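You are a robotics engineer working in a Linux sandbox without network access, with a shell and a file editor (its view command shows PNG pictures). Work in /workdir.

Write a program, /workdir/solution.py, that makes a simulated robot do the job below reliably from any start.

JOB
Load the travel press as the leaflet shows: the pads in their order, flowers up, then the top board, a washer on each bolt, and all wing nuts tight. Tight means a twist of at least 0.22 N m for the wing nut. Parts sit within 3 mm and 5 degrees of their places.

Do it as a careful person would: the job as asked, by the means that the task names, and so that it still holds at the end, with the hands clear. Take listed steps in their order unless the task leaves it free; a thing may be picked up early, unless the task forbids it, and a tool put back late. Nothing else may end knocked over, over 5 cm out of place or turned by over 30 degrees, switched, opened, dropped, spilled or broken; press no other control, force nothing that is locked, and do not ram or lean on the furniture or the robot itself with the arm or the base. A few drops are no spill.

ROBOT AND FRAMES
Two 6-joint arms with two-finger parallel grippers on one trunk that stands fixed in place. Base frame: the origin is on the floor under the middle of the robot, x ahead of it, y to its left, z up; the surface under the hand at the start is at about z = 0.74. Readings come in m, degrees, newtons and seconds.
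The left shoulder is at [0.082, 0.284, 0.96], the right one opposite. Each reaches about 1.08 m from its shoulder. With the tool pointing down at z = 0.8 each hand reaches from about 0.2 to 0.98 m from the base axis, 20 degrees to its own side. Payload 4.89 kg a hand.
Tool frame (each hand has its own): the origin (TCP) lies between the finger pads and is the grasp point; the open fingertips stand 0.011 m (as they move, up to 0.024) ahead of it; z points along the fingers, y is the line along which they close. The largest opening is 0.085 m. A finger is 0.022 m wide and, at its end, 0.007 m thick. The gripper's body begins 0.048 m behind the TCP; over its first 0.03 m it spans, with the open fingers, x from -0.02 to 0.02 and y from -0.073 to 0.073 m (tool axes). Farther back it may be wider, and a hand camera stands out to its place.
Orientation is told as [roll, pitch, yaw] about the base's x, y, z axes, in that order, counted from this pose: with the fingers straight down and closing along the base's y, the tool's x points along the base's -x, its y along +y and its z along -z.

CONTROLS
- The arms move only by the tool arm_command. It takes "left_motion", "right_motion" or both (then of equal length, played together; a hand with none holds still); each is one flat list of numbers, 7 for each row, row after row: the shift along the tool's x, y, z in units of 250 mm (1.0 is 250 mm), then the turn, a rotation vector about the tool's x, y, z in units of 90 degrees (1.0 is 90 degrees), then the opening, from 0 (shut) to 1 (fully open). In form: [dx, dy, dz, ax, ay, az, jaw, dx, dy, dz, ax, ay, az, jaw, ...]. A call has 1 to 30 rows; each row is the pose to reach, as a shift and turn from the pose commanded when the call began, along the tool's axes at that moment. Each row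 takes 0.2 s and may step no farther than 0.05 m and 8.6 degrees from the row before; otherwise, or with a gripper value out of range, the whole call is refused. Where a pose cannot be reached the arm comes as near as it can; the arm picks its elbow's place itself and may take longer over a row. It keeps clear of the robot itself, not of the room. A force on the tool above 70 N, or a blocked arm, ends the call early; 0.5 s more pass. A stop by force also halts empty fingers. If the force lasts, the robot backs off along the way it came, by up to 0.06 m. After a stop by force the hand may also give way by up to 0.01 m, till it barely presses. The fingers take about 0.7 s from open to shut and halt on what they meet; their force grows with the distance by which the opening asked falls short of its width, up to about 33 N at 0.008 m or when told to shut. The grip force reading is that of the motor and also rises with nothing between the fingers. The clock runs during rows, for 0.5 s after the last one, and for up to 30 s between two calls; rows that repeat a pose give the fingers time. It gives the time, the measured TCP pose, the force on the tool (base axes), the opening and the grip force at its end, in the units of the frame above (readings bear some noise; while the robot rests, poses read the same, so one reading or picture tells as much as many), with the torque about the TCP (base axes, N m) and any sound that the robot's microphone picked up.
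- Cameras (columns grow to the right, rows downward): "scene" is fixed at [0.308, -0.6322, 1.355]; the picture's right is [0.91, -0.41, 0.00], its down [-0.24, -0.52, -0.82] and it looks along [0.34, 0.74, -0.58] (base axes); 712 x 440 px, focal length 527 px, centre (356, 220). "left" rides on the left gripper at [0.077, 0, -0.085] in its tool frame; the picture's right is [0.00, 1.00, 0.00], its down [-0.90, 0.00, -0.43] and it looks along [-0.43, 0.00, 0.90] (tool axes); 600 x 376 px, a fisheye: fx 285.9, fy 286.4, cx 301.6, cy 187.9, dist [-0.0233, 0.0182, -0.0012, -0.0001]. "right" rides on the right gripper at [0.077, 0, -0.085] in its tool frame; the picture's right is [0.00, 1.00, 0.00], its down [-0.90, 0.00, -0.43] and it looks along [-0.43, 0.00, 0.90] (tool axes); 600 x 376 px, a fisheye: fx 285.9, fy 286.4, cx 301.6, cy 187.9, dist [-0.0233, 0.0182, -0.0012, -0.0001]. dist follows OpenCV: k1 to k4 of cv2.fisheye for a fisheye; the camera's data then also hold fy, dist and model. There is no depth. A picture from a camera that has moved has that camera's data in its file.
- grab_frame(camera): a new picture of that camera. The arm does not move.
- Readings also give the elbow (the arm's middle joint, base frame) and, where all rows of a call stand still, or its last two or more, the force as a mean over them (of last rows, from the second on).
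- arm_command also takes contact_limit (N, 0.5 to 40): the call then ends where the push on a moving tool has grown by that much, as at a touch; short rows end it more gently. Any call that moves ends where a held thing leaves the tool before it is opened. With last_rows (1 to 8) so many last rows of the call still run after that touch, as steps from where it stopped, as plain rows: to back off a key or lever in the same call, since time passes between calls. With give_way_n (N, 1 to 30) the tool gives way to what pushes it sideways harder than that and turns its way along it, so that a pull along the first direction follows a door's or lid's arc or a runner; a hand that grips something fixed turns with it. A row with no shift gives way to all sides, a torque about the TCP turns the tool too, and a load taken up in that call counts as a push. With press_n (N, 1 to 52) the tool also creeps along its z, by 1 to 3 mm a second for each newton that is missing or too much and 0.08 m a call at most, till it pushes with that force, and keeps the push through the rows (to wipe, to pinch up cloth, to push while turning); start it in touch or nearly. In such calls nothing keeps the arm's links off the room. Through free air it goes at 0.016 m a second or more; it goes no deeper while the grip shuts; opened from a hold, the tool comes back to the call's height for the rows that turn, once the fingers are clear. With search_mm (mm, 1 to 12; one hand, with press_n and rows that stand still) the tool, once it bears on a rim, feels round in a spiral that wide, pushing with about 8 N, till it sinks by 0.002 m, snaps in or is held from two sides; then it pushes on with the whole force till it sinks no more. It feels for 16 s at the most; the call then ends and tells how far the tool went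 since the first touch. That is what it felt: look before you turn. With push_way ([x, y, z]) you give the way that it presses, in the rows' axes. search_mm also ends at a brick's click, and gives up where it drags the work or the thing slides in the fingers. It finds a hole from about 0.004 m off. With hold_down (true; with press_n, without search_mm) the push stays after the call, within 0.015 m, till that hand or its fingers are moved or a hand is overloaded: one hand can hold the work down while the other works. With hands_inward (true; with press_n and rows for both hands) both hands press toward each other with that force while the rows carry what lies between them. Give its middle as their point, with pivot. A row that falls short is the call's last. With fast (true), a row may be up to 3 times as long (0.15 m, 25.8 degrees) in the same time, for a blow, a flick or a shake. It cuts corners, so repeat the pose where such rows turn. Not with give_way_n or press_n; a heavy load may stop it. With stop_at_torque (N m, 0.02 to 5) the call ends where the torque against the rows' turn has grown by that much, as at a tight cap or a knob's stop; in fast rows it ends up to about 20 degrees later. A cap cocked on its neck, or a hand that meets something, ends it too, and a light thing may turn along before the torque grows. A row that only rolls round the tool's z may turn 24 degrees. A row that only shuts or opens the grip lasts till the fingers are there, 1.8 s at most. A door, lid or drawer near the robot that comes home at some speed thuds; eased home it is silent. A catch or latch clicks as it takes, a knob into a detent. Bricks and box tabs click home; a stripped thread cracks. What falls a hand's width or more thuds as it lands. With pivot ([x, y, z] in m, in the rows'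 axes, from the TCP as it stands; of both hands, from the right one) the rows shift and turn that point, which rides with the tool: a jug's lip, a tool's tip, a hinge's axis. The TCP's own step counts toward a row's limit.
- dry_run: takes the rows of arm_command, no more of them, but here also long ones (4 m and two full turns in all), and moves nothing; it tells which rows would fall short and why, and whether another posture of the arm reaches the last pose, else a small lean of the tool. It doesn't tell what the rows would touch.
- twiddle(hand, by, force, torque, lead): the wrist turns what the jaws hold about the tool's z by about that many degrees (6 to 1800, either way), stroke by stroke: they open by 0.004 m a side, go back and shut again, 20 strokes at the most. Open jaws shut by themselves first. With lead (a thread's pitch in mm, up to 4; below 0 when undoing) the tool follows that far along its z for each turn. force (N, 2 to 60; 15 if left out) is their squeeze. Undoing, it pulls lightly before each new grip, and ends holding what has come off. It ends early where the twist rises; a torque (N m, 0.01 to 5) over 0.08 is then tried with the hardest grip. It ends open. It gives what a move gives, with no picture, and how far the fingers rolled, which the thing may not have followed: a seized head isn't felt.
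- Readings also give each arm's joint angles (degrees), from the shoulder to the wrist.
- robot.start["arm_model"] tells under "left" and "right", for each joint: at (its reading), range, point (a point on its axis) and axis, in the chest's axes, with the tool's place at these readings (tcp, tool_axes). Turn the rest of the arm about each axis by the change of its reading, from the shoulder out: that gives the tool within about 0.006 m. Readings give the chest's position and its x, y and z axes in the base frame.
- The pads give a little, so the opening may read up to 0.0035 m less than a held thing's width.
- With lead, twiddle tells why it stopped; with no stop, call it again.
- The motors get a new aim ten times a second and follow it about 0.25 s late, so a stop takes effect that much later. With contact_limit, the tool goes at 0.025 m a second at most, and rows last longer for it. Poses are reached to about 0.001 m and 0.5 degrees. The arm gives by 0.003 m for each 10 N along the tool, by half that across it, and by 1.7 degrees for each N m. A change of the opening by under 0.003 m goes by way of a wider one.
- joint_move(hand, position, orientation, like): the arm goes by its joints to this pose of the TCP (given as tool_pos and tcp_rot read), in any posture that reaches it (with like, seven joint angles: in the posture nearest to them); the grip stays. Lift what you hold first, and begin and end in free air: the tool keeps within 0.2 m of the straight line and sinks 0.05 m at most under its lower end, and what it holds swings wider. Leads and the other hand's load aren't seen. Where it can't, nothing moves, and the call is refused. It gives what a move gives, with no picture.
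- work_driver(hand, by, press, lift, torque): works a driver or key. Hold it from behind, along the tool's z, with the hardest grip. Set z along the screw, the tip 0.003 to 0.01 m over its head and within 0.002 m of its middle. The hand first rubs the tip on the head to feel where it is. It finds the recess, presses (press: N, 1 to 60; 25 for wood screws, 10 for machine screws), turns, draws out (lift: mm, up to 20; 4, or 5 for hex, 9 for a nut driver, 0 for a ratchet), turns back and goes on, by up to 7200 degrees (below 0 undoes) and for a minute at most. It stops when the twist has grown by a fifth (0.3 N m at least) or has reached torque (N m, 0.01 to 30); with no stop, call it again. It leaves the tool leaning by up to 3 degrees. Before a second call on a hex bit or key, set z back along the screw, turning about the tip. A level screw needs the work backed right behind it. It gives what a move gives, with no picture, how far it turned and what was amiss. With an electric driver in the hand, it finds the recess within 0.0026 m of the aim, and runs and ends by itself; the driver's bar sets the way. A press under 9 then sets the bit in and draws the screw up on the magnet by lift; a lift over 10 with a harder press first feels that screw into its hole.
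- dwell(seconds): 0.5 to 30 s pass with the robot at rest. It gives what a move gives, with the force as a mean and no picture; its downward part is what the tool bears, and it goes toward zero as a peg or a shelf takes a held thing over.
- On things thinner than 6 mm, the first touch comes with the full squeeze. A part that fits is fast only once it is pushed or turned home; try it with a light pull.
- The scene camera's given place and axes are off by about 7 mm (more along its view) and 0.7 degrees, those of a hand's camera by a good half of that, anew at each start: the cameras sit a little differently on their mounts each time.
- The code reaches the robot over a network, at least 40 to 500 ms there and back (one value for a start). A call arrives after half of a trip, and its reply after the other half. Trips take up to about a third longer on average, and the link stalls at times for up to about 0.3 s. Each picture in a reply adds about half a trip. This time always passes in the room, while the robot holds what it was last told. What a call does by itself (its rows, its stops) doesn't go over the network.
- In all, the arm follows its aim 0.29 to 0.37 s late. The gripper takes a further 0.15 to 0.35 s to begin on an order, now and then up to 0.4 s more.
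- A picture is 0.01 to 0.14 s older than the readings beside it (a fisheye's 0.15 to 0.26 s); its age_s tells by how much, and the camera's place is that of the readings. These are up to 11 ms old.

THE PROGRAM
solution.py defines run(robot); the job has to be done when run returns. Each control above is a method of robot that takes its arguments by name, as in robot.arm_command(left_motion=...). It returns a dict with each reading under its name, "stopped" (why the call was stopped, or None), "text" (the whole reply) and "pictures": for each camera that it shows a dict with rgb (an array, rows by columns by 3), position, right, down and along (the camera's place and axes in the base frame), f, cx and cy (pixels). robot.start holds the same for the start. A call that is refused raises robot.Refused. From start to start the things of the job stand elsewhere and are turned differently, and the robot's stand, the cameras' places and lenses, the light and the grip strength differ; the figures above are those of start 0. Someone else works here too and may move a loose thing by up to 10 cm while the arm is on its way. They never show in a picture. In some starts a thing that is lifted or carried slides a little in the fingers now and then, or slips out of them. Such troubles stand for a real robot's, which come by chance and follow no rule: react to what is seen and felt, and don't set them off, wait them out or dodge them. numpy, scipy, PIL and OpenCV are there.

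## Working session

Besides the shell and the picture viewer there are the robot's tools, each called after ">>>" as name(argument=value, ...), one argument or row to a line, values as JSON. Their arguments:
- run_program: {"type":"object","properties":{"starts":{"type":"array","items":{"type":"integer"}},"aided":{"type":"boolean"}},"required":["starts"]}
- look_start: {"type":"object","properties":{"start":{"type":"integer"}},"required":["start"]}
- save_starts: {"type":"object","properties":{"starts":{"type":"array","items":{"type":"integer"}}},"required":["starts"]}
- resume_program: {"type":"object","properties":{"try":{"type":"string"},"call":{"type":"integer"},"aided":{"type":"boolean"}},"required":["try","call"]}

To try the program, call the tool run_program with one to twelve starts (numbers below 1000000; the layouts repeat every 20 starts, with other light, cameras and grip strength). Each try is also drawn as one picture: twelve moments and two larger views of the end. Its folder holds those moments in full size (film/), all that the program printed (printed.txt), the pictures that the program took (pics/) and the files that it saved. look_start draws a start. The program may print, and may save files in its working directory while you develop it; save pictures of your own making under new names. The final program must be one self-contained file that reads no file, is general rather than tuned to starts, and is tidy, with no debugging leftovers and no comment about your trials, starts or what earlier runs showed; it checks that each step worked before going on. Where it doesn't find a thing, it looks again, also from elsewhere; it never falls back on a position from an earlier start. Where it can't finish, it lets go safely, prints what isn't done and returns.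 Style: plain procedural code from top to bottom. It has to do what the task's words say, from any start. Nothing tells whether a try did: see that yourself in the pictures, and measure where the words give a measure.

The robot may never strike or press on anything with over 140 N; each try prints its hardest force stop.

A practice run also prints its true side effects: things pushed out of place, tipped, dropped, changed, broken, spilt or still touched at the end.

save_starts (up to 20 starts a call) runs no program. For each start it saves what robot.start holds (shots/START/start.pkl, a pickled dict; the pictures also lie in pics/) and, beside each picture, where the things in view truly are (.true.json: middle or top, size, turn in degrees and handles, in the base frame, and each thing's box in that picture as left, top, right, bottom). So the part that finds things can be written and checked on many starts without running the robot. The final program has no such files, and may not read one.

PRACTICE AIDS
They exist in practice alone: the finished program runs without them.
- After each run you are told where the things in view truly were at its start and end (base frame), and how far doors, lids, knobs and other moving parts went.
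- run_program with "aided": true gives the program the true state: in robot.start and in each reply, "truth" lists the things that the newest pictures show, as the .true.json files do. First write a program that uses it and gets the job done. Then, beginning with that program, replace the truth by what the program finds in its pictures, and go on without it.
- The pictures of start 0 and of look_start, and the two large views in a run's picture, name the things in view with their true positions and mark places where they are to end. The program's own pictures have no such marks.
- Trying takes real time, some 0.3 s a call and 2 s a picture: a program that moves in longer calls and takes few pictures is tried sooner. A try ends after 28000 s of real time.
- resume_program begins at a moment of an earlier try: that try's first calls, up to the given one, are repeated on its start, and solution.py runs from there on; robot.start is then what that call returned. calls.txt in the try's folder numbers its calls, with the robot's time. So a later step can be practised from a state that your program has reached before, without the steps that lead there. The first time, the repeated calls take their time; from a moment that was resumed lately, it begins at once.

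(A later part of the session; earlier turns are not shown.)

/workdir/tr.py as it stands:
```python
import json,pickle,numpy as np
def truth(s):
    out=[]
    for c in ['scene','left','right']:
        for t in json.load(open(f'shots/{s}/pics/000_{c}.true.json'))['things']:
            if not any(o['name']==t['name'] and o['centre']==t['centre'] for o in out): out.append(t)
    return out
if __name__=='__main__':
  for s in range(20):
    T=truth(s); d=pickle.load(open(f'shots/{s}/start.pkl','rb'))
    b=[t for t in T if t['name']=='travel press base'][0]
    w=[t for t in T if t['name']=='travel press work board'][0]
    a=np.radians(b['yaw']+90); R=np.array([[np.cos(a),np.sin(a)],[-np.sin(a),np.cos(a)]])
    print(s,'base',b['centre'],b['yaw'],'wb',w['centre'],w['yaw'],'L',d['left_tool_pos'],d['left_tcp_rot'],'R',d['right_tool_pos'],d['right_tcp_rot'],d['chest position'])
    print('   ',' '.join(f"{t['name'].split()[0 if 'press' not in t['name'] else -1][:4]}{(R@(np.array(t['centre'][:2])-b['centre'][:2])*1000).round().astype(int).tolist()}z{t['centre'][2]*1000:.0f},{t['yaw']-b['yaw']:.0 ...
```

```bash
cd /workdir; python3 - <<'E'
from tr import *
for s in range(9,20):
    T=truth(s); d=pickle.load(open(f'shots/{s}/start.pkl','rb'))
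    if s==9: print([t for t in T if 'size' not in t or 'press' in t['name']])
    b=[t for t in T if 'base' in t['name'] or 'work board' in t['name']][0]
    print(s,b['centre'][:2],b.get('yaw'),len(T),' '.join(f"{t['name'][:4]}{((np.array(t['centre'][:2])-b['centre'][:2])*1000).round().astype(int).tolist()}z{t['centre'][2]*1000:.0f},{t.get('yaw')}{'T%d'%t['tilt'] if t.get('tilt') else ''}".replace(' ','') for t in T if 'wing' in t['name'] or 'green' in t['name']))
    for t in T:
        if t.get('tilt'): print('     ',t)
E
```

```text
[{'name': 'travel press top', 'centre': [0.62, -0.055, 0.765], 'size': [0.14, 0.14, 0.032], 'yaw': -90.0, 'tilt': 0, 'foot_top_z': [0.749, 0.781], 'box': [379, 145, 466, 229]}, {'name': 'flower t-shirt', 'centre': [0.894, -0.359, 0.772], 'corners': [[0.795, -0.315, 0.742], [0.965, -0.459, 0.743], [0.995, -0.41, 0.744], [0.847, -0.241, 0.748]], 'top_z': 0.851, 'own_corners': [[0.973, -0.355, 0.741], [0.901, -0.363, 0.741], [0.845, -0.261, 0.741], [0.949, -0.436, 0.741]], 'lies_open': 0.21, 'neck': [0.81, -0.336, 0.745], 'box': [536, 66, 629, 149]}, {'name': 'travel press work board', 'centre': [0.552, 0.12, 0.756], 'size': [0.84, 0.32, 0.033], 'yaw': -90.0, 'tilt': 0, 'foot_top_z': [0.74, 0.773], 'box': [94, 68, 557, 335]}]
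9 [0.552, 0.12] -90.0 16 gree[75,180]z775,-87.0 wing[-111,87]z759,-72.0 wing[87,-439]z747,-39.0T90 wing[-110,-309]z759,-49.0 wing[-109,-436]z750,3.0
      {'name': 'wing nut', 'centre': [0.639, -0.319, 0.747], 'size': [0.039, 0.016, 0.02], 'yaw': -39.0, 'tilt': 90, 'foot_top_z': [0.734, 0.761], 'box': [550, 208, 566, 222]}
10 [0.652, 0.07] -90.0 16 gree[75,180]z775,-87.0 wing[-133,67]z759,58.0 wing[-184,-141]z750,-31.0 wing[-39,-409]z759,28.0 wing[-88,-221]z759,92.0
11 [0.652, 0.02] -90.0 16 gree[75,180]z775,-87.0 wing[-159,100]z759,64.0 wing[-142,-89]z759,-1.0 wing[-157,9]z759,-179.0 wing[-201,-393]z750,99.0
12 [0.502, 0.12] -90.0 16 gree[75,180]z775,-87.0 wing[-158,-98]z759,158.0 wing[-159,-13]z759,-109.0 wing[32,-445]z747,-3.0T90 wing[0,-358]z759,-110.0
      {'name': 'wing nut', 'centre': [0.534, -0.325, 0.747], 'size': [0.039, 0.016, 0.02], 'yaw': -3.0, 'tilt': 90, 'foot_top_z': [0.734, 0.761], 'box': [585, 224, 600, 245]}
13 [0.694, 0.086] -45.0 16 gree[-74,181]z775,-42.0 wing[201,-389]z759,-52.0 wing[318,-298]z750,45.0 wing[46,-299]z747,-71.0T90 wing[237,-314]z759,144.0
      {'name': 'wing nut', 'centre': [0.74, -0.213, 0.747], 'size': [0.039, 0.016, 0.02], 'yaw': -71.0, 'tilt': 90, 'foot_top_z': [0.734, 0.761], 'box': [313, 319, 325, 341]}
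14 [0.552, 0.12] -90.0 16 gree[75,180]z775,-87.0 wing[-179,-148]z750,-102.0 wing[-150,-220]z759,-12.0 wing[-141,-418]z759,-12.0 wing[-105,-312]z759,-36.0
15 [0.502, 0.12] -90.0 16 gree[75,180]z775,-87.0 wing[-170,-237]z750,106.0 wing[-191,38]z750,111.0 wing[175,-129]z750,80.0 wing[-120,-80]z759,22.0
16 [0.552, 0.17] -90.0 16 gree[75,180]z775,-87.0 wing[-119,93]z759,-147.0 wing[-142,-53]z759,71.0 wing[125,-61]z759,15.0 wing[-149,-388]z759,172.0
17 [0.552, 0.12] -90.0 16 gree[75,180]z775,-87.0 wing[-194,-304]z750,102.0 wing[-69,-436]z751,-107.0T3 wing[-118,-272]z759,-5.0 wing[1,-295]z759,-82.0
      {'name': 'wing nut', 'centre': [0.483, -0.316, 0.751], 'size': [0.039, 0.016, 0.02], 'yaw': -107.0, 'tilt': 3, 'foot_top_z': [0.739, 0.762], 'box': [504, 380, 519, 401]}
18 [0.502, -0.03] -90.0 16 gree[75,180]z775,-87.0 wing[-193,-313]z750,76.0 wing[-103,35]z759,136.0 wing[-177,-119]z750,-8.0 wing[-2,-433]z752,-81.0T21
      {'name': 'wing nut', 'centre': [0.5, -0.463, 0.752], 'size': [0.039, 0.016, 0.02], 'yaw': -81.0, 'tilt': 21, 'foot_top_z': [0.735, 0.769], 'box': [433, 154, 443, 165]}
19 [0.602, 0.17] -90.0 16 gree[75,180]z775,-87.0 wing[-185,-315]z750,8.0 wing[-146,-438]z750,98.0 wing[69,-437]z750,174.0 wing[-9,-369]z759,120.0
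```

View /workdir/runs/002_start2/pics/000_right.png

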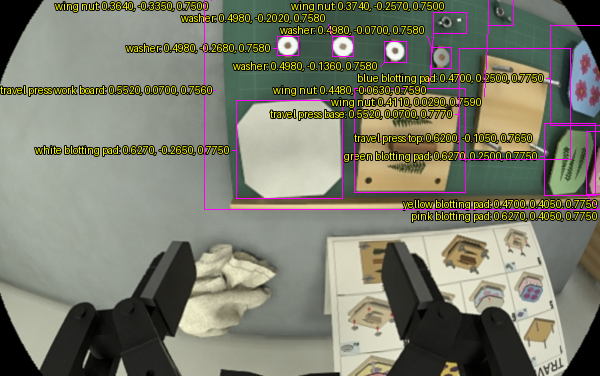

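```bash
cd /workdir; cat > lib0.py <<'E'
import numpy as np, cv2, pickle, time
from scipy.spatial.transform import Rotation as Rot
DOWN=np.diag([-1.,1,-1])
S={}
def rz(a): return Rot.from_euler('z',a,degrees=True).as_matrix()
def ry(a): return Rot.from_euler('y',a,degrees=True).as_matrix()
def rx(a): return Rot.from_euler('x',a,degrees=True).as_matrix()
def note(r):
    S['r']={**S.get('r',{}),**r}; return r
def pose(h):
    r=S['r']
    return np.array(r[h+'_tool_pos']), Rot.from_euler('xyz',r[h+'_tcp_rot'],degrees=True).as_matrix()@DOWN
def init(robot):
    S['robot']=robot; note(robot.start); S['jaw']={h:min(robot.start[h+'_opening'],.085) for h in('left','right')}; S['n']=0
def moves(goals,step=.045,turn=8,hold=0,**kw):
    n=1;D={}
    for h,(p,R,j) in goals.items():
        p0,R0=pose(h)
        d=R0.T@(np.array(p)-p0) if p is not None else np.zeros(3)
        v=Rot.from_matrix(R0.T@R).as_rotvec(degrees=True) if R is not None else np.zeros(3)
        if j is not None: S['jaw'][h]=j
        D[h]=d,v
        n=max(n,int(np.ceil(np.linalg.norm(d)/step)),int(np.ceil(np.linalg.norm(v)/turn)))
    n=min(n,30-hold)
    a={}
    for h,(d,v) in D.items():
        a[h+'_motion']=[float(x) for i in list(range(1,n+1))+[n]*hold for x in [*(d*i/n/.25),*(v*i/n/90),S['jaw'][h]/.085]]
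    r=note(S['robot'].arm_command(**a,**kw))
    if r['stopped']: print('STOP',r['stopped'])
    return r
def move(h,p=None,R=None,j=None,**kw): return moves({h:(p,R,j)},**kw)
def snap(c,tag=''):
    r=S['robot'].grab_frame(camera=c); p=r['pictures'][c]
    S['n']+=1
    pickle.dump(dict(pic=p,cam=c,r={k:v for k,v in S['r'].items() if k!='pictures'},truth=r.get('truth')),open(f"s{S['n']:03d}_{c}{tag}.pkl",'wb'))
    return r
def show(h,t=''):
    r=S['r'];print(t,r['time_s'],h,r[h+'_tool_pos'],r[h+'_tcp_rot'],'F',r[h+'_force'],'T',r[h+'_ft_torque'],'o',r[h+'_opening'],r[h+'_gripper_force'])
E
cat lib0.py > solution.py; cat >> solution.py <<'E'
def run(robot):
    init(robot)
    T=robot.start['truth']
    b=np.array([t for t in T if t['name']=='travel press base'][0]['centre'])
    print(T[0])
    r=move('right',[b[0],b[1]-.14,.92],DOWN); print(r['text'],r['pictures'].keys(), r.keys())
    r=snap('right'); print(r['text'],r.keys())
    move('right',[b[0]-.08,b[1]-.14,.83],DOWN); show('right');snap('right')
    move('right',[b[0]-.104,b[1]-.133,.795],DOWN); show('right');snap('right')
    move('right',[b[0]-.104,b[1]-.133,.85],DOWN,0); show('right');snap('right')
    move('right',[b[0]+.068,b[1]-.175,.85],DOWN,.085); show('right');snap('right')
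    move('right',[b[0]-.15,b[1]-.2,.83],ry(-35)@DOWN,.085); show('right');snap('right')
    move('right',[b[0],b[1]-.35,1.0],DOWN,.085)
    move('left',[b[0],b[1],.88],DOWN);show('left');snap('left')
    move('left',[b[0]-.16,b[1]+.1,.83],ry(-35)@DOWN);show('left');snap('left')
    move('left',[b[0]-.2,b[1]+.2,.80],ry(-60)@DOWN);show('left');snap('left');snap('scene')
    move('left',[b[0]-.21,b[1]+.2,.80],ry(-70)@DOWN);show('left');snap('left');snap('scene')
E
```

```text
(no output)
```

>>> run_program(
  starts=[2],
  aided=true,
)

```text
start 2: the program ran to its end; ended at 22 s after 23 calls; force stops 0; side effects: none; picture: runs/003_start2/film.png
truly, at the start (base frame, m): green blotting pad middle [0.627, 0.25, 0.775], turned -87.0 degrees; yellow blotting pad middle [0.47, 0.405, 0.775], turned -94.0 degrees; pink blotting pad middle [0.627, 0.405, 0.775], turned -88.0 degrees; blue blotting pad middle [0.47, 0.25, 0.775], turned -92.0 degrees; white blotting pad middle [0.627, -0.265, 0.775], turned -86.0 degrees; travel press top middle [0.62, -0.105, 0.765], turned -90.0 degrees; washer middle [0.498, -0.07, 0.758], turned -90.0 degrees; washer middle [0.498, -0.136, 0.758], turned -90.0 degrees; washer middle [0.498, -0.202, 0.758], turned -90.0 degrees; washer middle [0.498, -0.268, 0.758], turned -90.0 degrees; wing nut middle [0.374, -0.257, 0.75], turned 175.0 degrees; wing nut middle [0.448, -0.063, 0.759], turned -71.0 degrees; wing nut middle [0.364, -0.335, 0.75], turned -112.0 degrees; wing nut middle [0.411, 0.029, 0.759], turned -135.0 degrees; travel press work board middle [0.552, 0.07, 0.756], turned -90.0 degrees; travel press base middle [0.552, 0.07, 0.777], turned -90.0 degrees
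truly, at the end (base frame, m): green blotting pad middle [0.627, 0.25, 0.775], turned -87.0 degrees; yellow blotting pad middle [0.47, 0.405, 0.775], turned -94.0 degrees; pink blotting pad middle [0.627, 0.405, 0.775], turned -88.0 degrees; blue blotting pad middle [0.47, 0.25, 0.775], turned -92.0 degrees; white blotting pad middle [0.627, -0.265, 0.775], turned -86.0 degrees; travel press top middle [0.62, -0.105, 0.765], turned -90.0 degrees; washer middle [0.498, -0.07, 0.758], turned -90.0 degrees; washer middle [0.498, -0.136, 0.758], turned -90.0 degrees; washer middle [0.498, -0.202, 0.758], turned -90.0 degrees; washer middle [0.498, -0.268, 0.758], turned -90.0 degrees; wing nut middle [0.374, -0.257, 0.75], turned 175.0 degrees; wing nut middle [0.448, -0.063, 0.759], turned -71.0 degrees; wing nut middle [0.364, -0.335, 0.75], turned -112.0 degrees; wing nut middle [0.411, 0.029, 0.759], turned -135.0 degrees; travel press work board middle [0.552, 0.07, 0.756], turned -90.0 degrees; travel press base middle [0.552, 0.07, 0.777], turned -90.0 degrees
{'name': 'green blotting pad', 'centre': [0.627, 0.25, 0.775], 'size': [0.124, 0.124, 0.004], 'yaw': -87.0, 'tilt': 0, 'foot_top_z': [0.773, 0.777]}
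time_s: 1.8
left_tool_pos: [0.5645, 0.2325, 1.069]
left_tcp_rot: [0.0, 0.0, 0.0]
left_force: [0.2, -0.1, -1.1]
left_ft_torque: [-0.03, 0.01, -0.03]
left_opening: 0.0852
left_gripper_force: 0.1
left_joint angles: [6.0, 4.8, 0.0, 95.8, 100.7, 90.0, 6.0]
left_elbow: [0.0974, 0.4058, 1.3827]
right_tool_pos: [0.5517, -0.0704, 0.9204]
right_tcp_rot: [-0.2, 0.0, 0.0]
right_force: [-0.5, -0.8, 0.2]
right_ft_torque: [0.01, 0.0, 0.0]
right_opening: 0.0854
right_gripper_force: 0.2
right_joint angles: [22.7, 20.5, 0.0, 99.4, 119.9, 90.2, 22.7]
right_elbow: [0.1958, -0.3581, 1.3577]
right joints allow a turn about the tool's z of: [150.0, -190.0]
chest position: [0.0, 0.0001, 0.9599]
chest axes: [[1.0, 0.0001, 0.0], [-0.0001, 1.0, -0.0001], [0.0, 0.0001, 1.0]] dict_keys([]) dict_keys(['stopped', 'text', 'time_s', 'left_tool_pos', 'left_tcp_rot', 'left_force', 'left_ft_torque', 'left_opening', 'left_gripper_force', 'left_joint angles', 'left_elbow', 'right_tool_pos', 'right_tcp_rot', 'right_force', 'right_ft_torque', 'right_opening', 'right_gripper_force', 'right_joint angles', 'right_elbow', "right joints allow a turn about the tool's z of", 'chest position', 'chest axes', 'truth', 'pictures'])
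taken dict_keys(['stopped', 'text', 'taken', 'truth', 'pictures'])
 3.7 right [0.4711, -0.0701, 0.8288] [0.0, 0.0, 0.0] F [-0.3, 0.4, -0.9] T [0.04, 0.05, -0.03] o 0.0854 0.2
 5.0 right [0.4485, -0.0637, 0.7963] [0.0, 0.0, 0.0] F [-0.3, -0.5, -0.4] T [-0.02, -0.02, 0.0] o 0.0854 0.0
 7.2 right [0.4481, -0.0617, 0.8497] [0.1, -0.1, 0.0] F [0.2, 0.2, -0.1] T [0.01, 0.0, 0.0] o 0.0 25.8
 9.1 right [0.621, -0.1048, 0.8504] [0.1, 0.4, 0.1] F [0.3, -0.2, 0.6] T [-0.03, 0.01, 0.0] o 0.0847 0.0
 11.4 right [0.4015, -0.1287, 0.8278] [0.0, -35.4, -0.2] F [-0.1, 1.1, -0.4] T [0.0, -0.02, 0.02] o 0.0847 0.1
 16.0 left [0.5519, 0.0709, 0.8788] [0.1, 0.1, 0.0] F [0.1, 0.5, -0.1] T [0.05, -0.01, 0.01] o 0.0852 0.0
 18.1 left [0.3918, 0.1693, 0.8318] [-0.3, -35.1, 0.1] F [0.5, -0.1, 0.0] T [-0.02, -0.01, -0.04] o 0.0852 0.1
 19.6 left [0.3758, 0.2097, 0.8178] [-0.2, -44.8, 0.0] F [0.3, 0.8, 1.1] T [-0.01, 0.01, 0.0] o 0.0852 0.0
 21.3 left [0.3756, 0.2098, 0.8181] [-0.2, -45.0, 0.0] F [-0.4, -1.0, -0.2] T [0.03, 0.01, 0.0] o 0.0852 0.0
```

```bash
cd /workdir; ls runs/003_start2 runs/003_start2/*/; cat runs/003_start2/calls.txt | cut -c1-200 | tail -8; cat > m.py <<'E'
import sys,cv2,numpy as np
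# m.py out cols scale files...
out,cols,sc=sys.argv[1],int(sys.argv[2]),float(sys.argv[3])
ims=[cv2.imread(f) for f in sys.argv[4:]]
h,w=ims[0].shape[:2]; w=int(w*sc);h=int(h*sc)
ims=[cv2.resize(i,(w,h),interpolation=cv2.INTER_CUBIC if sc>1 else cv2.INTER_AREA) for i in ims]
for i,f in zip(ims,sys.argv[4:]): cv2.putText(i,f.split('/')[-1][:-4],(3,12),0,.4,(0,255,255),1)
while len(ims)%cols: ims.append(ims[0]*0)
cv2.imwrite(out,np.vstack([np.hstack(ims[i:i+cols]) for i in range(0,len(ims),cols)]))
E
python3 m.py v/a.png 3 1 runs/003_start2/pics/0{0[1-9],1,2}*.png 2>&1 | tail -1
```

```text
runs/003_start2:
calls.txt
film
film.png
pics
printed.txt
s001_right.pkl
s002_right.pkl
s003_right.pkl
s004_right.pkl
s005_right.pkl
s006_right.pkl
s007_left.pkl
s008_left.pkl
s009_left.pkl
s010_scene.pkl
s011_left.pkl
s012_scene.pkl
solution.py

runs/003_start2/film/:
00_0s.png
01_5s.png
02_5s.png
03_11s.png
04_11s.png
05_18s.png
06_18s.png
07_20s.png
08_20s.png
09_22s.png
10_22s.png
11_22s.png

runs/003_start2/pics/:
000_left.json
000_left.png
000_right.json
000_right.png
000_scene.json
000_scene.png
002_right.json
002_right.png
004_right.json
004_right.png
007_right.json
007_right.png
009_right.json
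009_right.png
011_right.json
011_right.png
014_right.json
014_right.png
017_left.json
017_left.png
020_left.json
020_left.png
022_left.json
022_left.png
023_scene.json
023_scene.png
025_left.json
025_left.png
026_scene.json
026_scene.png
16 18.1 s arm_command
17 18.3 s grab_frame
18 19.6 s arm_command
19 19.9 s grab_frame
20 20.1 s grab_frame
21 21.3 s arm_command
22 21.5 s grab_frame
23 21.8 s grab_frame
```

```bash
cd /workdir; P=runs/003_start2/pics; python3 m.py v/a.png 2 1.3 $P/002*.png $P/004*.png $P/007*.png $P/009*.png $P/011*.png $P/014*.png;  python3 m.py v/b.png 2 1.3 $P/017*.png $P/020*.png $P/022*.png $P/023*.png
```

```text
(no output)
```

View /workdir/v/a.png

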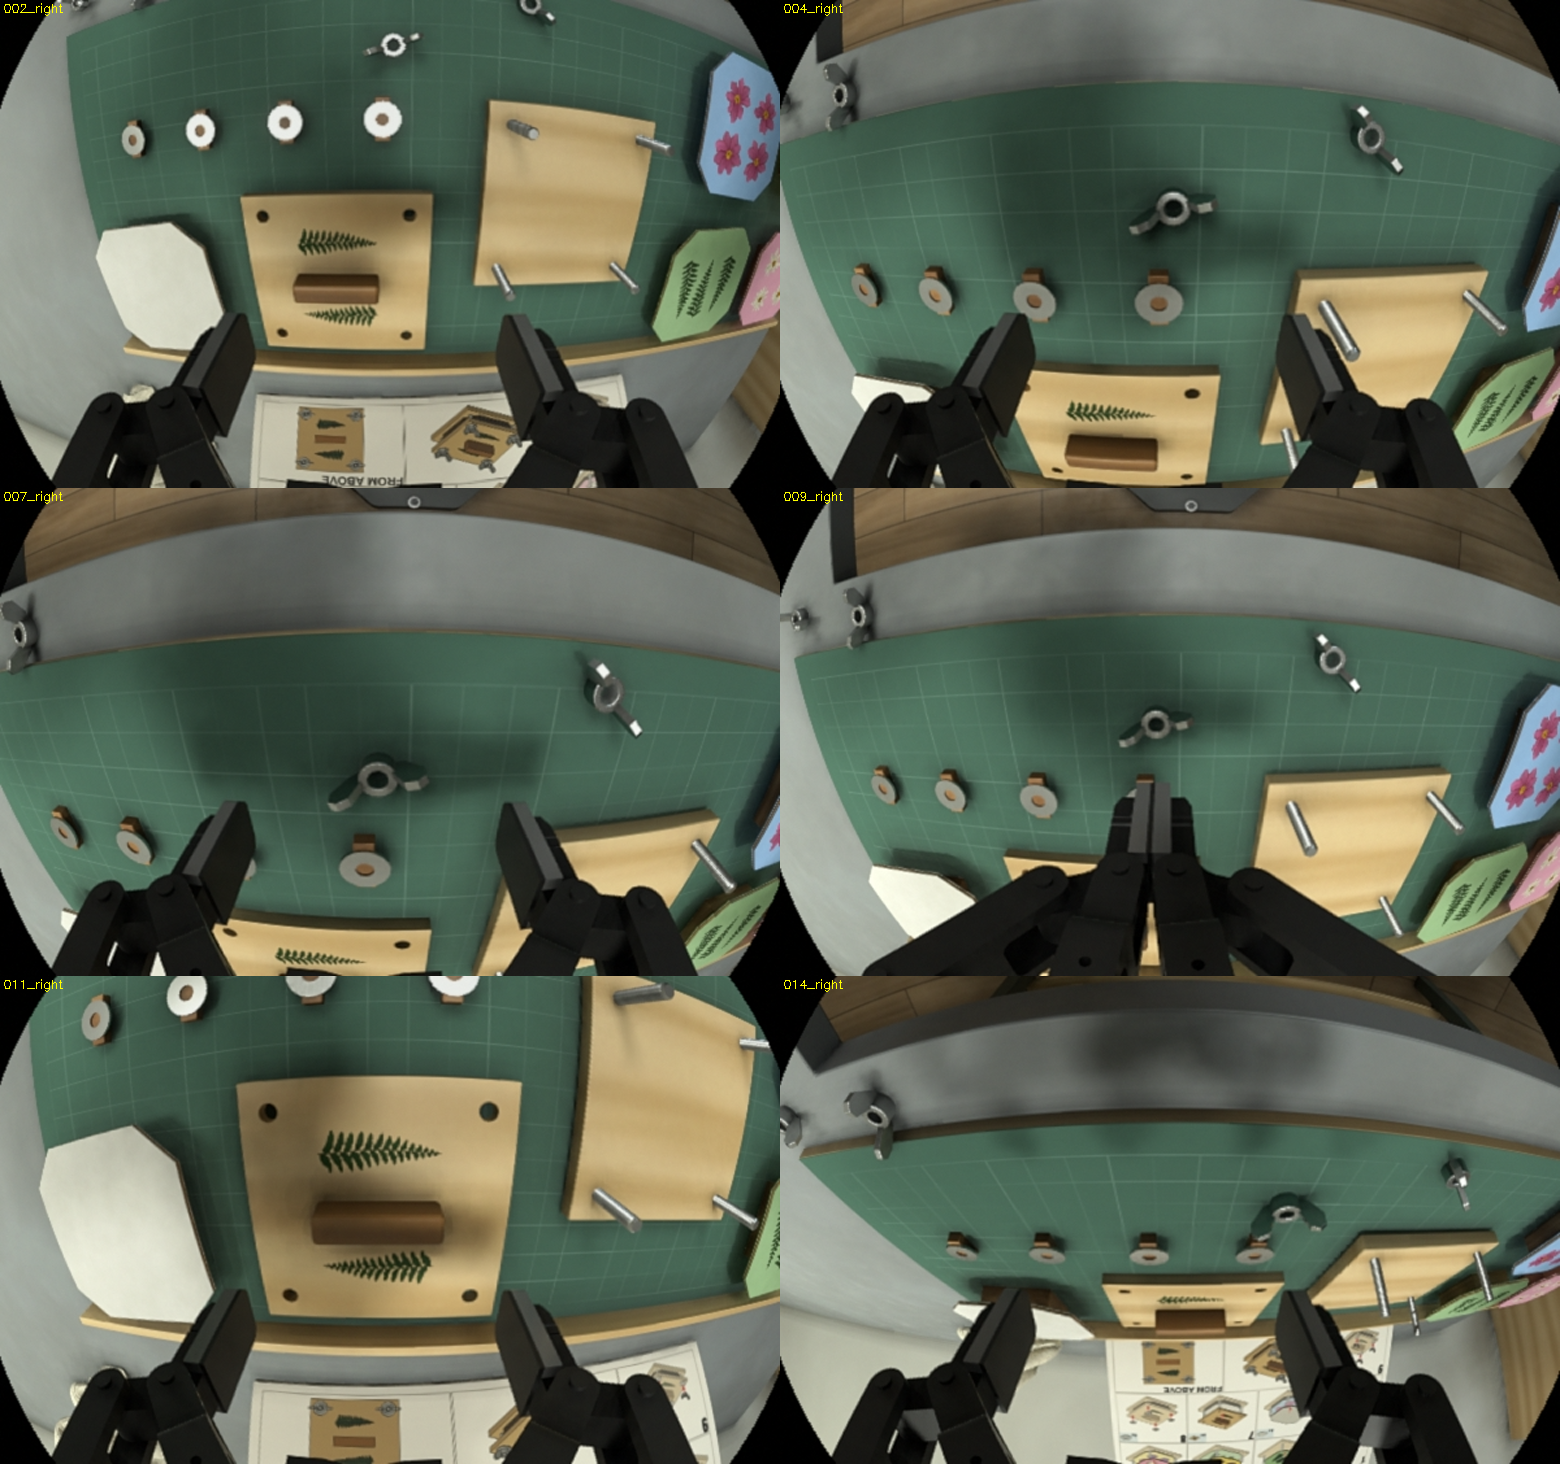

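View /workdir/v/b.png

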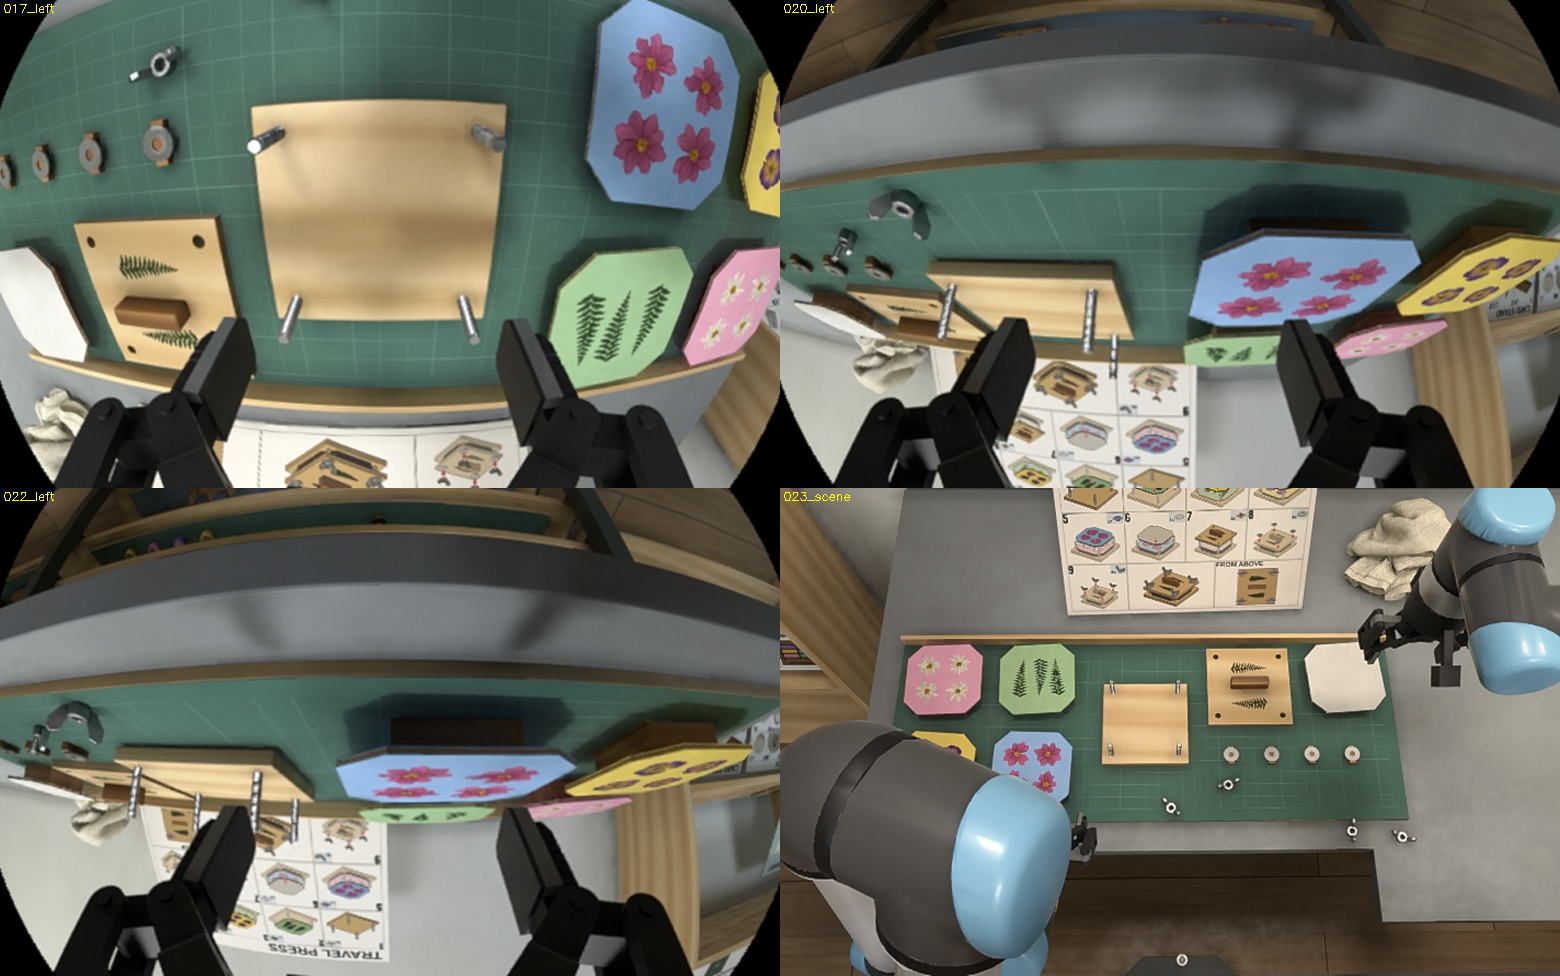

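```bash
cd /workdir; cat lib0.py > solution.py; cat >> solution.py <<'E'
def run(robot):
    init(robot)
    T=robot.start['truth']
    b=np.array([t for t in T if t['name']=='travel press base'][0]['centre']); b[2]=0
    def view(h,tgt,dist,yaw,lean=0):
        R=rz(yaw)@ry(lean)@DOWN
        cam=np.array(tgt)-R@np.array([-.43,0,.903])*dist
        move(h,cam-R@np.array([.077,0,-.085]),R,hold=1); show(h); snap(h)
    for y,l in ((0,0),(-70,0),(70,0),(0,25)): view('right',b+[0,-.03,.76],.23,y,l)
    view('right',b+[.068,-.175,.76],.2,0,25)
    view('right',b+[.075,-.335,.775],.2,0,25)
    view('right',[.374,-.257,.75],.17,0,25)
    view('right',[.374,-.257,.75],.17,85,0)
    for j in (.085,.06,.04,.024,0):
        move('right',b+[-.115,-.23,.785],DOWN,j,hold=3)
        r=move('right',b+[-.115,-.23,.755],DOWN,j,step=.001,contact_limit=3); show('right',j)
        if j==0: print(r['text'])
    move('right',b+[0,-.35,1.0],DOWN,.085)
    for y,l in ((0,0),(-70,0),(70,0),(0,25)): view('left',b+[0,.0,.76],.23,y,l)
    view('left',b+[-.082,.18,.775],.2,0,25)
    move('left',b+[-.05,.3,1.05],rz(60)@ry(-30)@DOWN);snap('left')
    move('left',b+[-.15,.45,1.05],rz(40)@ry(-30)@DOWN);snap('left')
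    move('left',b+[0,.1,1.0],rz(-90)@ry(-60)@DOWN,.085)
    move('right',b+[0,-.08,.93],rz(-90)@DOWN,.004);show('left');show('right');snap('left')
    move('right',None,None,.04);snap('left');snap('scene')
    print(robot.dry_run(right_motion=[-1,0,0,0,0,0,1, -3,0,0,0,0,0,1]))
    print(robot.dry_run(right_motion=[.1,0,0,0,0,0,1]))
    print(robot.dry_run(right_motion=[.3,0,0,0,0,0,1]))
E
```

```text
(no output)
```

>>> run_program(
  starts=[2],
  aided=true,
)

```text
start 2: the program ran to its end; ended at 92 s after 50 calls; force stops 0; side effects: none; picture: runs/004_start2/film.png
truly, at the start (base frame, m): green blotting pad middle [0.627, 0.25, 0.775], turned -87.0 degrees; yellow blotting pad middle [0.47, 0.405, 0.775], turned -94.0 degrees; pink blotting pad middle [0.627, 0.405, 0.775], turned -88.0 degrees; blue blotting pad middle [0.47, 0.25, 0.775], turned -92.0 degrees; white blotting pad middle [0.627, -0.265, 0.775], turned -86.0 degrees; travel press top middle [0.62, -0.105, 0.765], turned -90.0 degrees; washer middle [0.498, -0.07, 0.758], turned -90.0 degrees; washer middle [0.498, -0.136, 0.758], turned -90.0 degrees; washer middle [0.498, -0.202, 0.758], turned -90.0 degrees; washer middle [0.498, -0.268, 0.758], turned -90.0 degrees; wing nut middle [0.374, -0.257, 0.75], turned 175.0 degrees; wing nut middle [0.448, -0.063, 0.759], turned -71.0 degrees; wing nut middle [0.364, -0.335, 0.75], turned -112.0 degrees; wing nut middle [0.411, 0.029, 0.759], turned -135.0 degrees; travel press work board middle [0.552, 0.07, 0.756], turned -90.0 degrees; travel press base middle [0.552, 0.07, 0.777], turned -90.0 degrees
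truly, at the end (base frame, m): green blotting pad middle [0.627, 0.25, 0.775], turned -87.0 degrees; yellow blotting pad middle [0.47, 0.405, 0.775], turned -94.0 degrees; pink blotting pad middle [0.627, 0.405, 0.775], turned -88.0 degrees; blue blotting pad middle [0.47, 0.25, 0.775], turned -92.0 degrees; white blotting pad middle [0.627, -0.265, 0.775], turned -86.0 degrees; travel press top middle [0.62, -0.105, 0.765], turned -90.0 degrees; washer middle [0.498, -0.07, 0.758], turned -90.0 degrees; washer middle [0.498, -0.136, 0.758], turned -90.0 degrees; washer middle [0.498, -0.202, 0.758], turned -90.0 degrees; washer middle [0.498, -0.268, 0.758], turned -90.0 degrees; wing nut middle [0.374, -0.257, 0.75], turned 175.0 degrees; wing nut middle [0.448, -0.063, 0.759], turned -71.0 degrees; wing nut middle [0.364, -0.335, 0.75], turned -112.0 degrees; wing nut middle [0.411, 0.029, 0.759], turned -135.0 degrees; travel press base middle [0.552, 0.07, 0.777], turned -90.0 degrees; travel press work board middle [0.552, 0.07, 0.756], turned -90.0 degrees
033], 'yaw': -90.0, 'tilt': 0, 'foot_top_z': [0.74, 0.773]}], 'pictures': {}}
{'stopped': None, 'text': 'every row is in reach', 'every row is in reach': '', 'truth': [{'name': 'green blotting pad', 'centre': [0.627, 0.25, 0.775], 'size': [0.124, 0.124, 0.004], 'yaw': -87.0, 'tilt': 0, 'foot_top_z': [0.773, 0.777]}, {'name': 'yellow blotting pad', 'centre': [0.47, 0.405, 0.775], 'size': [0.124, 0.124, 0.004], 'yaw': -94.0, 'tilt': 0, 'foot_top_z': [0.773, 0.777]}, {'name': 'pink blotting pad', 'centre': [0.627, 0.405, 0.775], 'size': [0.124, 0.124, 0.004], 'yaw': -88.0, 'tilt': 0, 'foot_top_z': [0.773, 0.777]}, {'name': 'blue blotting pad', 'centre': [0.47, 0.25, 0.775], 'size': [0.124, 0.124, 0.004], 'yaw':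 -92.0, 'tilt': 0, 'foot_top_z': [0.773, 0.777]}, {'name': 'white blotting pad', 'centre': [0.627, -0.265, 0.775], 'size': [0.124, 0.124, 0.004], 'yaw': -86.0, 'tilt': 0, 'foot_top_z': [0.773, 0.777]}, {'name': 'travel press top', 'centre': [0.62, -0.105, 0.765], 'size': [0.14, 0.14, 0.032], 'yaw': -90.0, 'tilt': 0, 'foot_top_z': [0.749, 0.781]}, {'name': 'washer', 'centre': [0.498, -0.07, 0.758], 'size': [0.024, 0.024, 0.002], 'yaw': -90.0, 'tilt': 0, 'foot_top_z': [0.757, 0.759]}, {'name': 'washer', 'centre': [0.498, -0.136, 0.758], 'size': [0.024, 0.024, 0.002], 'yaw': -90.0, 'tilt': 0, 'foot_top_z': [0.757, 0.759]}, {'name': 'washer', 'centre': [0.498, -0.202, 0.758], 'size': [0.024, 0.024, 0.002], 'yaw': -90.0, 'tilt': 0, 'foot_top_z': [0.757, 0.759]}, {'name': 'washer', 'centre': [0.498, -0.268, 0.758], 'size': [0.024, 0.024, 0.002], 'yaw': -90.0, 'tilt': 0, 'foot_top_z': [0.757, 0.759]}, {'name': 'wing nut', 'centre': [0.374, -0.257, 0.75], 'size': [0.039, 0.016, 0.02], 'yaw': 175.0, 'tilt': 0, 'foot_top_z': [0.74, 0.76]}, {'name': 'wing nut', 'centre': [0.448, -0.063, 0.759], 'size': [0.039, 0.016, 0.02], 'yaw': -71.0, 'tilt': 0, 'foot_top_z': [0.749, 0.769]}, {'name': 'wing nut', 'centre': [0.364, -0.335, 0.75], 'size': [0.039, 0.016, 0.02], 'yaw': -112.0, 'tilt': 0, 'foot_top_z': [0.74, 0.76]}, {'name': 'wing nut', 'centre': [0.411, 0.029, 0.759], 'size': [0.039, 0.016, 0.02], 'yaw': -135.0, 'tilt': 0, 'foot_top_z': [0.749, 0.769]}, {'name': 'travel press base', 'centre': [0.552, 0.07, 0.777], 'size': [0.14, 0.14, 0.056], 'yaw': -90.0, 'tilt': 0, 'foot_top_z': [0.749, 0.805]}, {'name': 'travel press work board', 'centre': [0.552, 0.07, 0.756], 'size': [0.84, 0.32, 0.033], 'yaw': -90.0, 'tilt': 0, 'foot_top_z': [0.74, 0.773]}], 'pictures': {}}
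```

```bash
cd /workdir; cut -c1-330 runs/004_start2/printed.txt | grep -v '^left_\|^chest'; P=($(ls runs/004_start2/pics/*.png | tail -n +4)); echo ${#P[@]}; python3 m.py v/a.png 2 1.2 ${P[6]} ${P[7]} ${P[13]} ${P[14]} ${P[15]} ${P[17]}
```

```text
 2.6 right [0.5304, 0.0404, 0.882] [-0.1, 0.0, 0.0] F [0.5, 0.3, 0.1] T [-0.01, -0.04, 0.01] o 0.0854 0.1
 5.7 right [0.5444, 0.0601, 0.8835] [-0.2, 0.0, -69.9] F [-0.2, 0.5, 1.0] T [-0.01, 0.02, -0.03] o 0.0854 0.1
 10.7 right [0.5441, 0.0193, 0.8826] [0.1, -0.2, 70.1] F [-0.3, -0.6, -0.4] T [-0.01, -0.02, 0.0] o 0.0854 0.0
 14.0 right [0.5847, 0.0399, 0.8801] [-0.1, 24.8, 0.0] F [0.1, 0.0, -0.1] T [-0.01, 0.0, 0.0] o 0.0854 0.1
 16.2 right [0.6513, -0.1058, 0.8518] [0.0, 24.8, 0.0] F [0.2, 0.2, -0.3] T [0.02, -0.02, 0.01] o 0.0854 0.0
 18.3 right [0.6582, -0.2635, 0.8643] [0.2, 25.3, 0.0] F [-0.8, 0.1, -0.2] T [0.03, -0.01, 0.0] o 0.0854 0.1
 20.8 right [0.406, -0.2567, 0.8088] [0.1, 24.7, 0.0] F [0.6, 0.2, 0.0] T [-0.02, 0.02, 0.01] o 0.0854 0.1
 24.4 right [0.3747, -0.2536, 0.8196] [0.0, 0.1, 84.8] F [0.1, -1.0, -0.2] T [-0.02, -0.01, 0.0] o 0.0854 0.1
STOP stopped in row 29 (right hand): the force on the tool changed by as much as was asked; the commanded pose now lies on the row's line, as far along as the tool got
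0.085 34.8 right [0.4368, -0.16, 0.7598] [-0.1, 0.2, 0.2] F [-0.2, -0.6, 1.2] T [0.03, -0.01, -0.01] o 0.0854 0.5
STOP stopped in row 21 (right hand): the force on the tool changed by as much as was asked; the commanded pose now lies on the row's line, as far along as the tool got
0.06 41.3 right [0.4372, -0.1599, 0.7679] [-0.1, 0.2, -0.3] F [-0.6, 0.5, 1.2] T [0.01, 0.01, 0.0] o 0.0606 0.0
STOP stopped in row 16 (right hand): the force on the tool changed by as much as was asked; the commanded pose now lies on the row's line, as far along as the tool got
0.04 46.8 right [0.4371, -0.1602, 0.7715] [-0.1, -0.3, 0.2] F [1.3, 0.5, -0.5] T [0.01, 0.02, 0.04] o 0.0405 0.1
STOP stopped in row 15 (right hand): the force on the tool changed by as much as was asked; the commanded pose now lies on the row's line, as far along as the tool got
0.024 52.1 right [0.437, -0.1603, 0.7731] [0.2, 0.2, -0.2] F [0.2, -0.2, 0.7] T [0.01, 0.0, 0.01] o 0.0243 0.0
STOP stopped in row 14 (right hand): the force on the tool changed by as much as was asked; the commanded pose now lies on the row's line, as far along as the tool got
0 57.3 right [0.437, -0.16, 0.7729] [-0.2, -0.2, 0.2] F [0.7, 0.5, 0.2] T [-0.02, 0.0, 0.01] o 0.0 23.4
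time_s: 57.3
right_tool_pos: [0.437, -0.16, 0.7729]
right_tcp_rot: [-0.2, -0.2, 0.2]
right_force: [0.7, 0.5, 0.2]
right_ft_torque: [-0.02, 0.0, 0.01]
right_opening: 0.0
right_gripper_force: 23.4
right_joint angles: [17.7, 20.5, 0.0, 130.7, 151.3, 90.2, 17.5]
right_elbow: [0.2015, -0.3671, 1.3578]
right joints allow a turn about the tool's z of: [150.0, -190.0]
stopped in row 14 (right hand): the force on the tool changed by as much as was asked; the commanded pose now lies on the row's line, as far along as the tool got
 61.7 left [0.5306, 0.0704, 0.8833] [0.0, 0.0, 0.0] F [1.1, -0.1, 0.0] T [0.01, -0.03, -0.03] o 0.0852 0.0
 64.9 left [0.544, 0.0901, 0.8825] [-0.2, -0.1, -69.9] F [0.2, -0.2, 0.4] T [0.0, -0.01, -0.02] o 0.0852 0.0
 69.8 left [0.5449, 0.0496, 0.8821] [0.0, -0.2, 70.0] F [-0.4, 0.3, 0.2] T [0.05, -0.04, -0.02] o 0.0852 0.0
 73.2 left [0.583, 0.0696, 0.8811] [-0.1, 25.0, -0.1] F [-0.5, -0.2, 0.1] T [0.0, 0.03, 0.02] o 0.0852 0.0
 75.5 left [0.5041, 0.2516, 0.8648] [-0.2, 25.0, -0.1] F [-0.3, 0.3, -0.8] T [0.0, -0.01, -0.01] o 0.0852 0.1
 88.7 left [0.5535, 0.1706, 1.001] [-0.8, -60.1, -89.1] F [0.8, -0.6, -0.1] T [0.01, 0.0, 0.01] o 0.0852 0.0
 88.7 right [0.5535, -0.0094, 0.9301] [-0.3, 0.0, -90.2] F [-0.2, -0.3, -0.3] T [-0.04, -0.01, 0.01] o 0.0037 0.0
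{'stopped': None, 'text': 'every row is in reach', 'every row is in reach': '', 'truth': [{'name': 'green blotting pad', 'centre': [0.627, 0.25, 0.775], 'size': [0.124, 0.124, 0.004], 'yaw': -87.0, 'tilt': 0, 'foot_top_z': [0.773, 0.777]}, {'name': 'yellow blotting pad', 'centre': [0.47, 0.405, 0.775], 'size': [0.124, 0.124, 0.0
{'stopped': None, 'text': 'every row is in reach', 'every row is in reach': '', 'truth': [{'name': 'green blotting pad', 'centre': [0.627, 0.25, 0.775], 'size': [0.124, 0.124, 0.004], 'yaw': -87.0, 'tilt': 0, 'foot_top_z': [0.773, 0.777]}, {'name': 'yellow blotting pad', 'centre': [0.47, 0.405, 0.775], 'size': [0.124, 0.124, 0.0
{'stopped': None, 'text': 'every row is in reach', 'every row is in reach': '', 'truth': [{'name': 'green blotting pad', 'centre': [0.627, 0.25, 0.775], 'size': [0.124, 0.124, 0.004], 'yaw': -87.0, 'tilt': 0, 'foot_top_z': [0.773, 0.777]}, {'name': 'yellow blotting pad', 'centre': [0.47, 0.405, 0.775], 'size': [0.124, 0.124, 0.0
18
```

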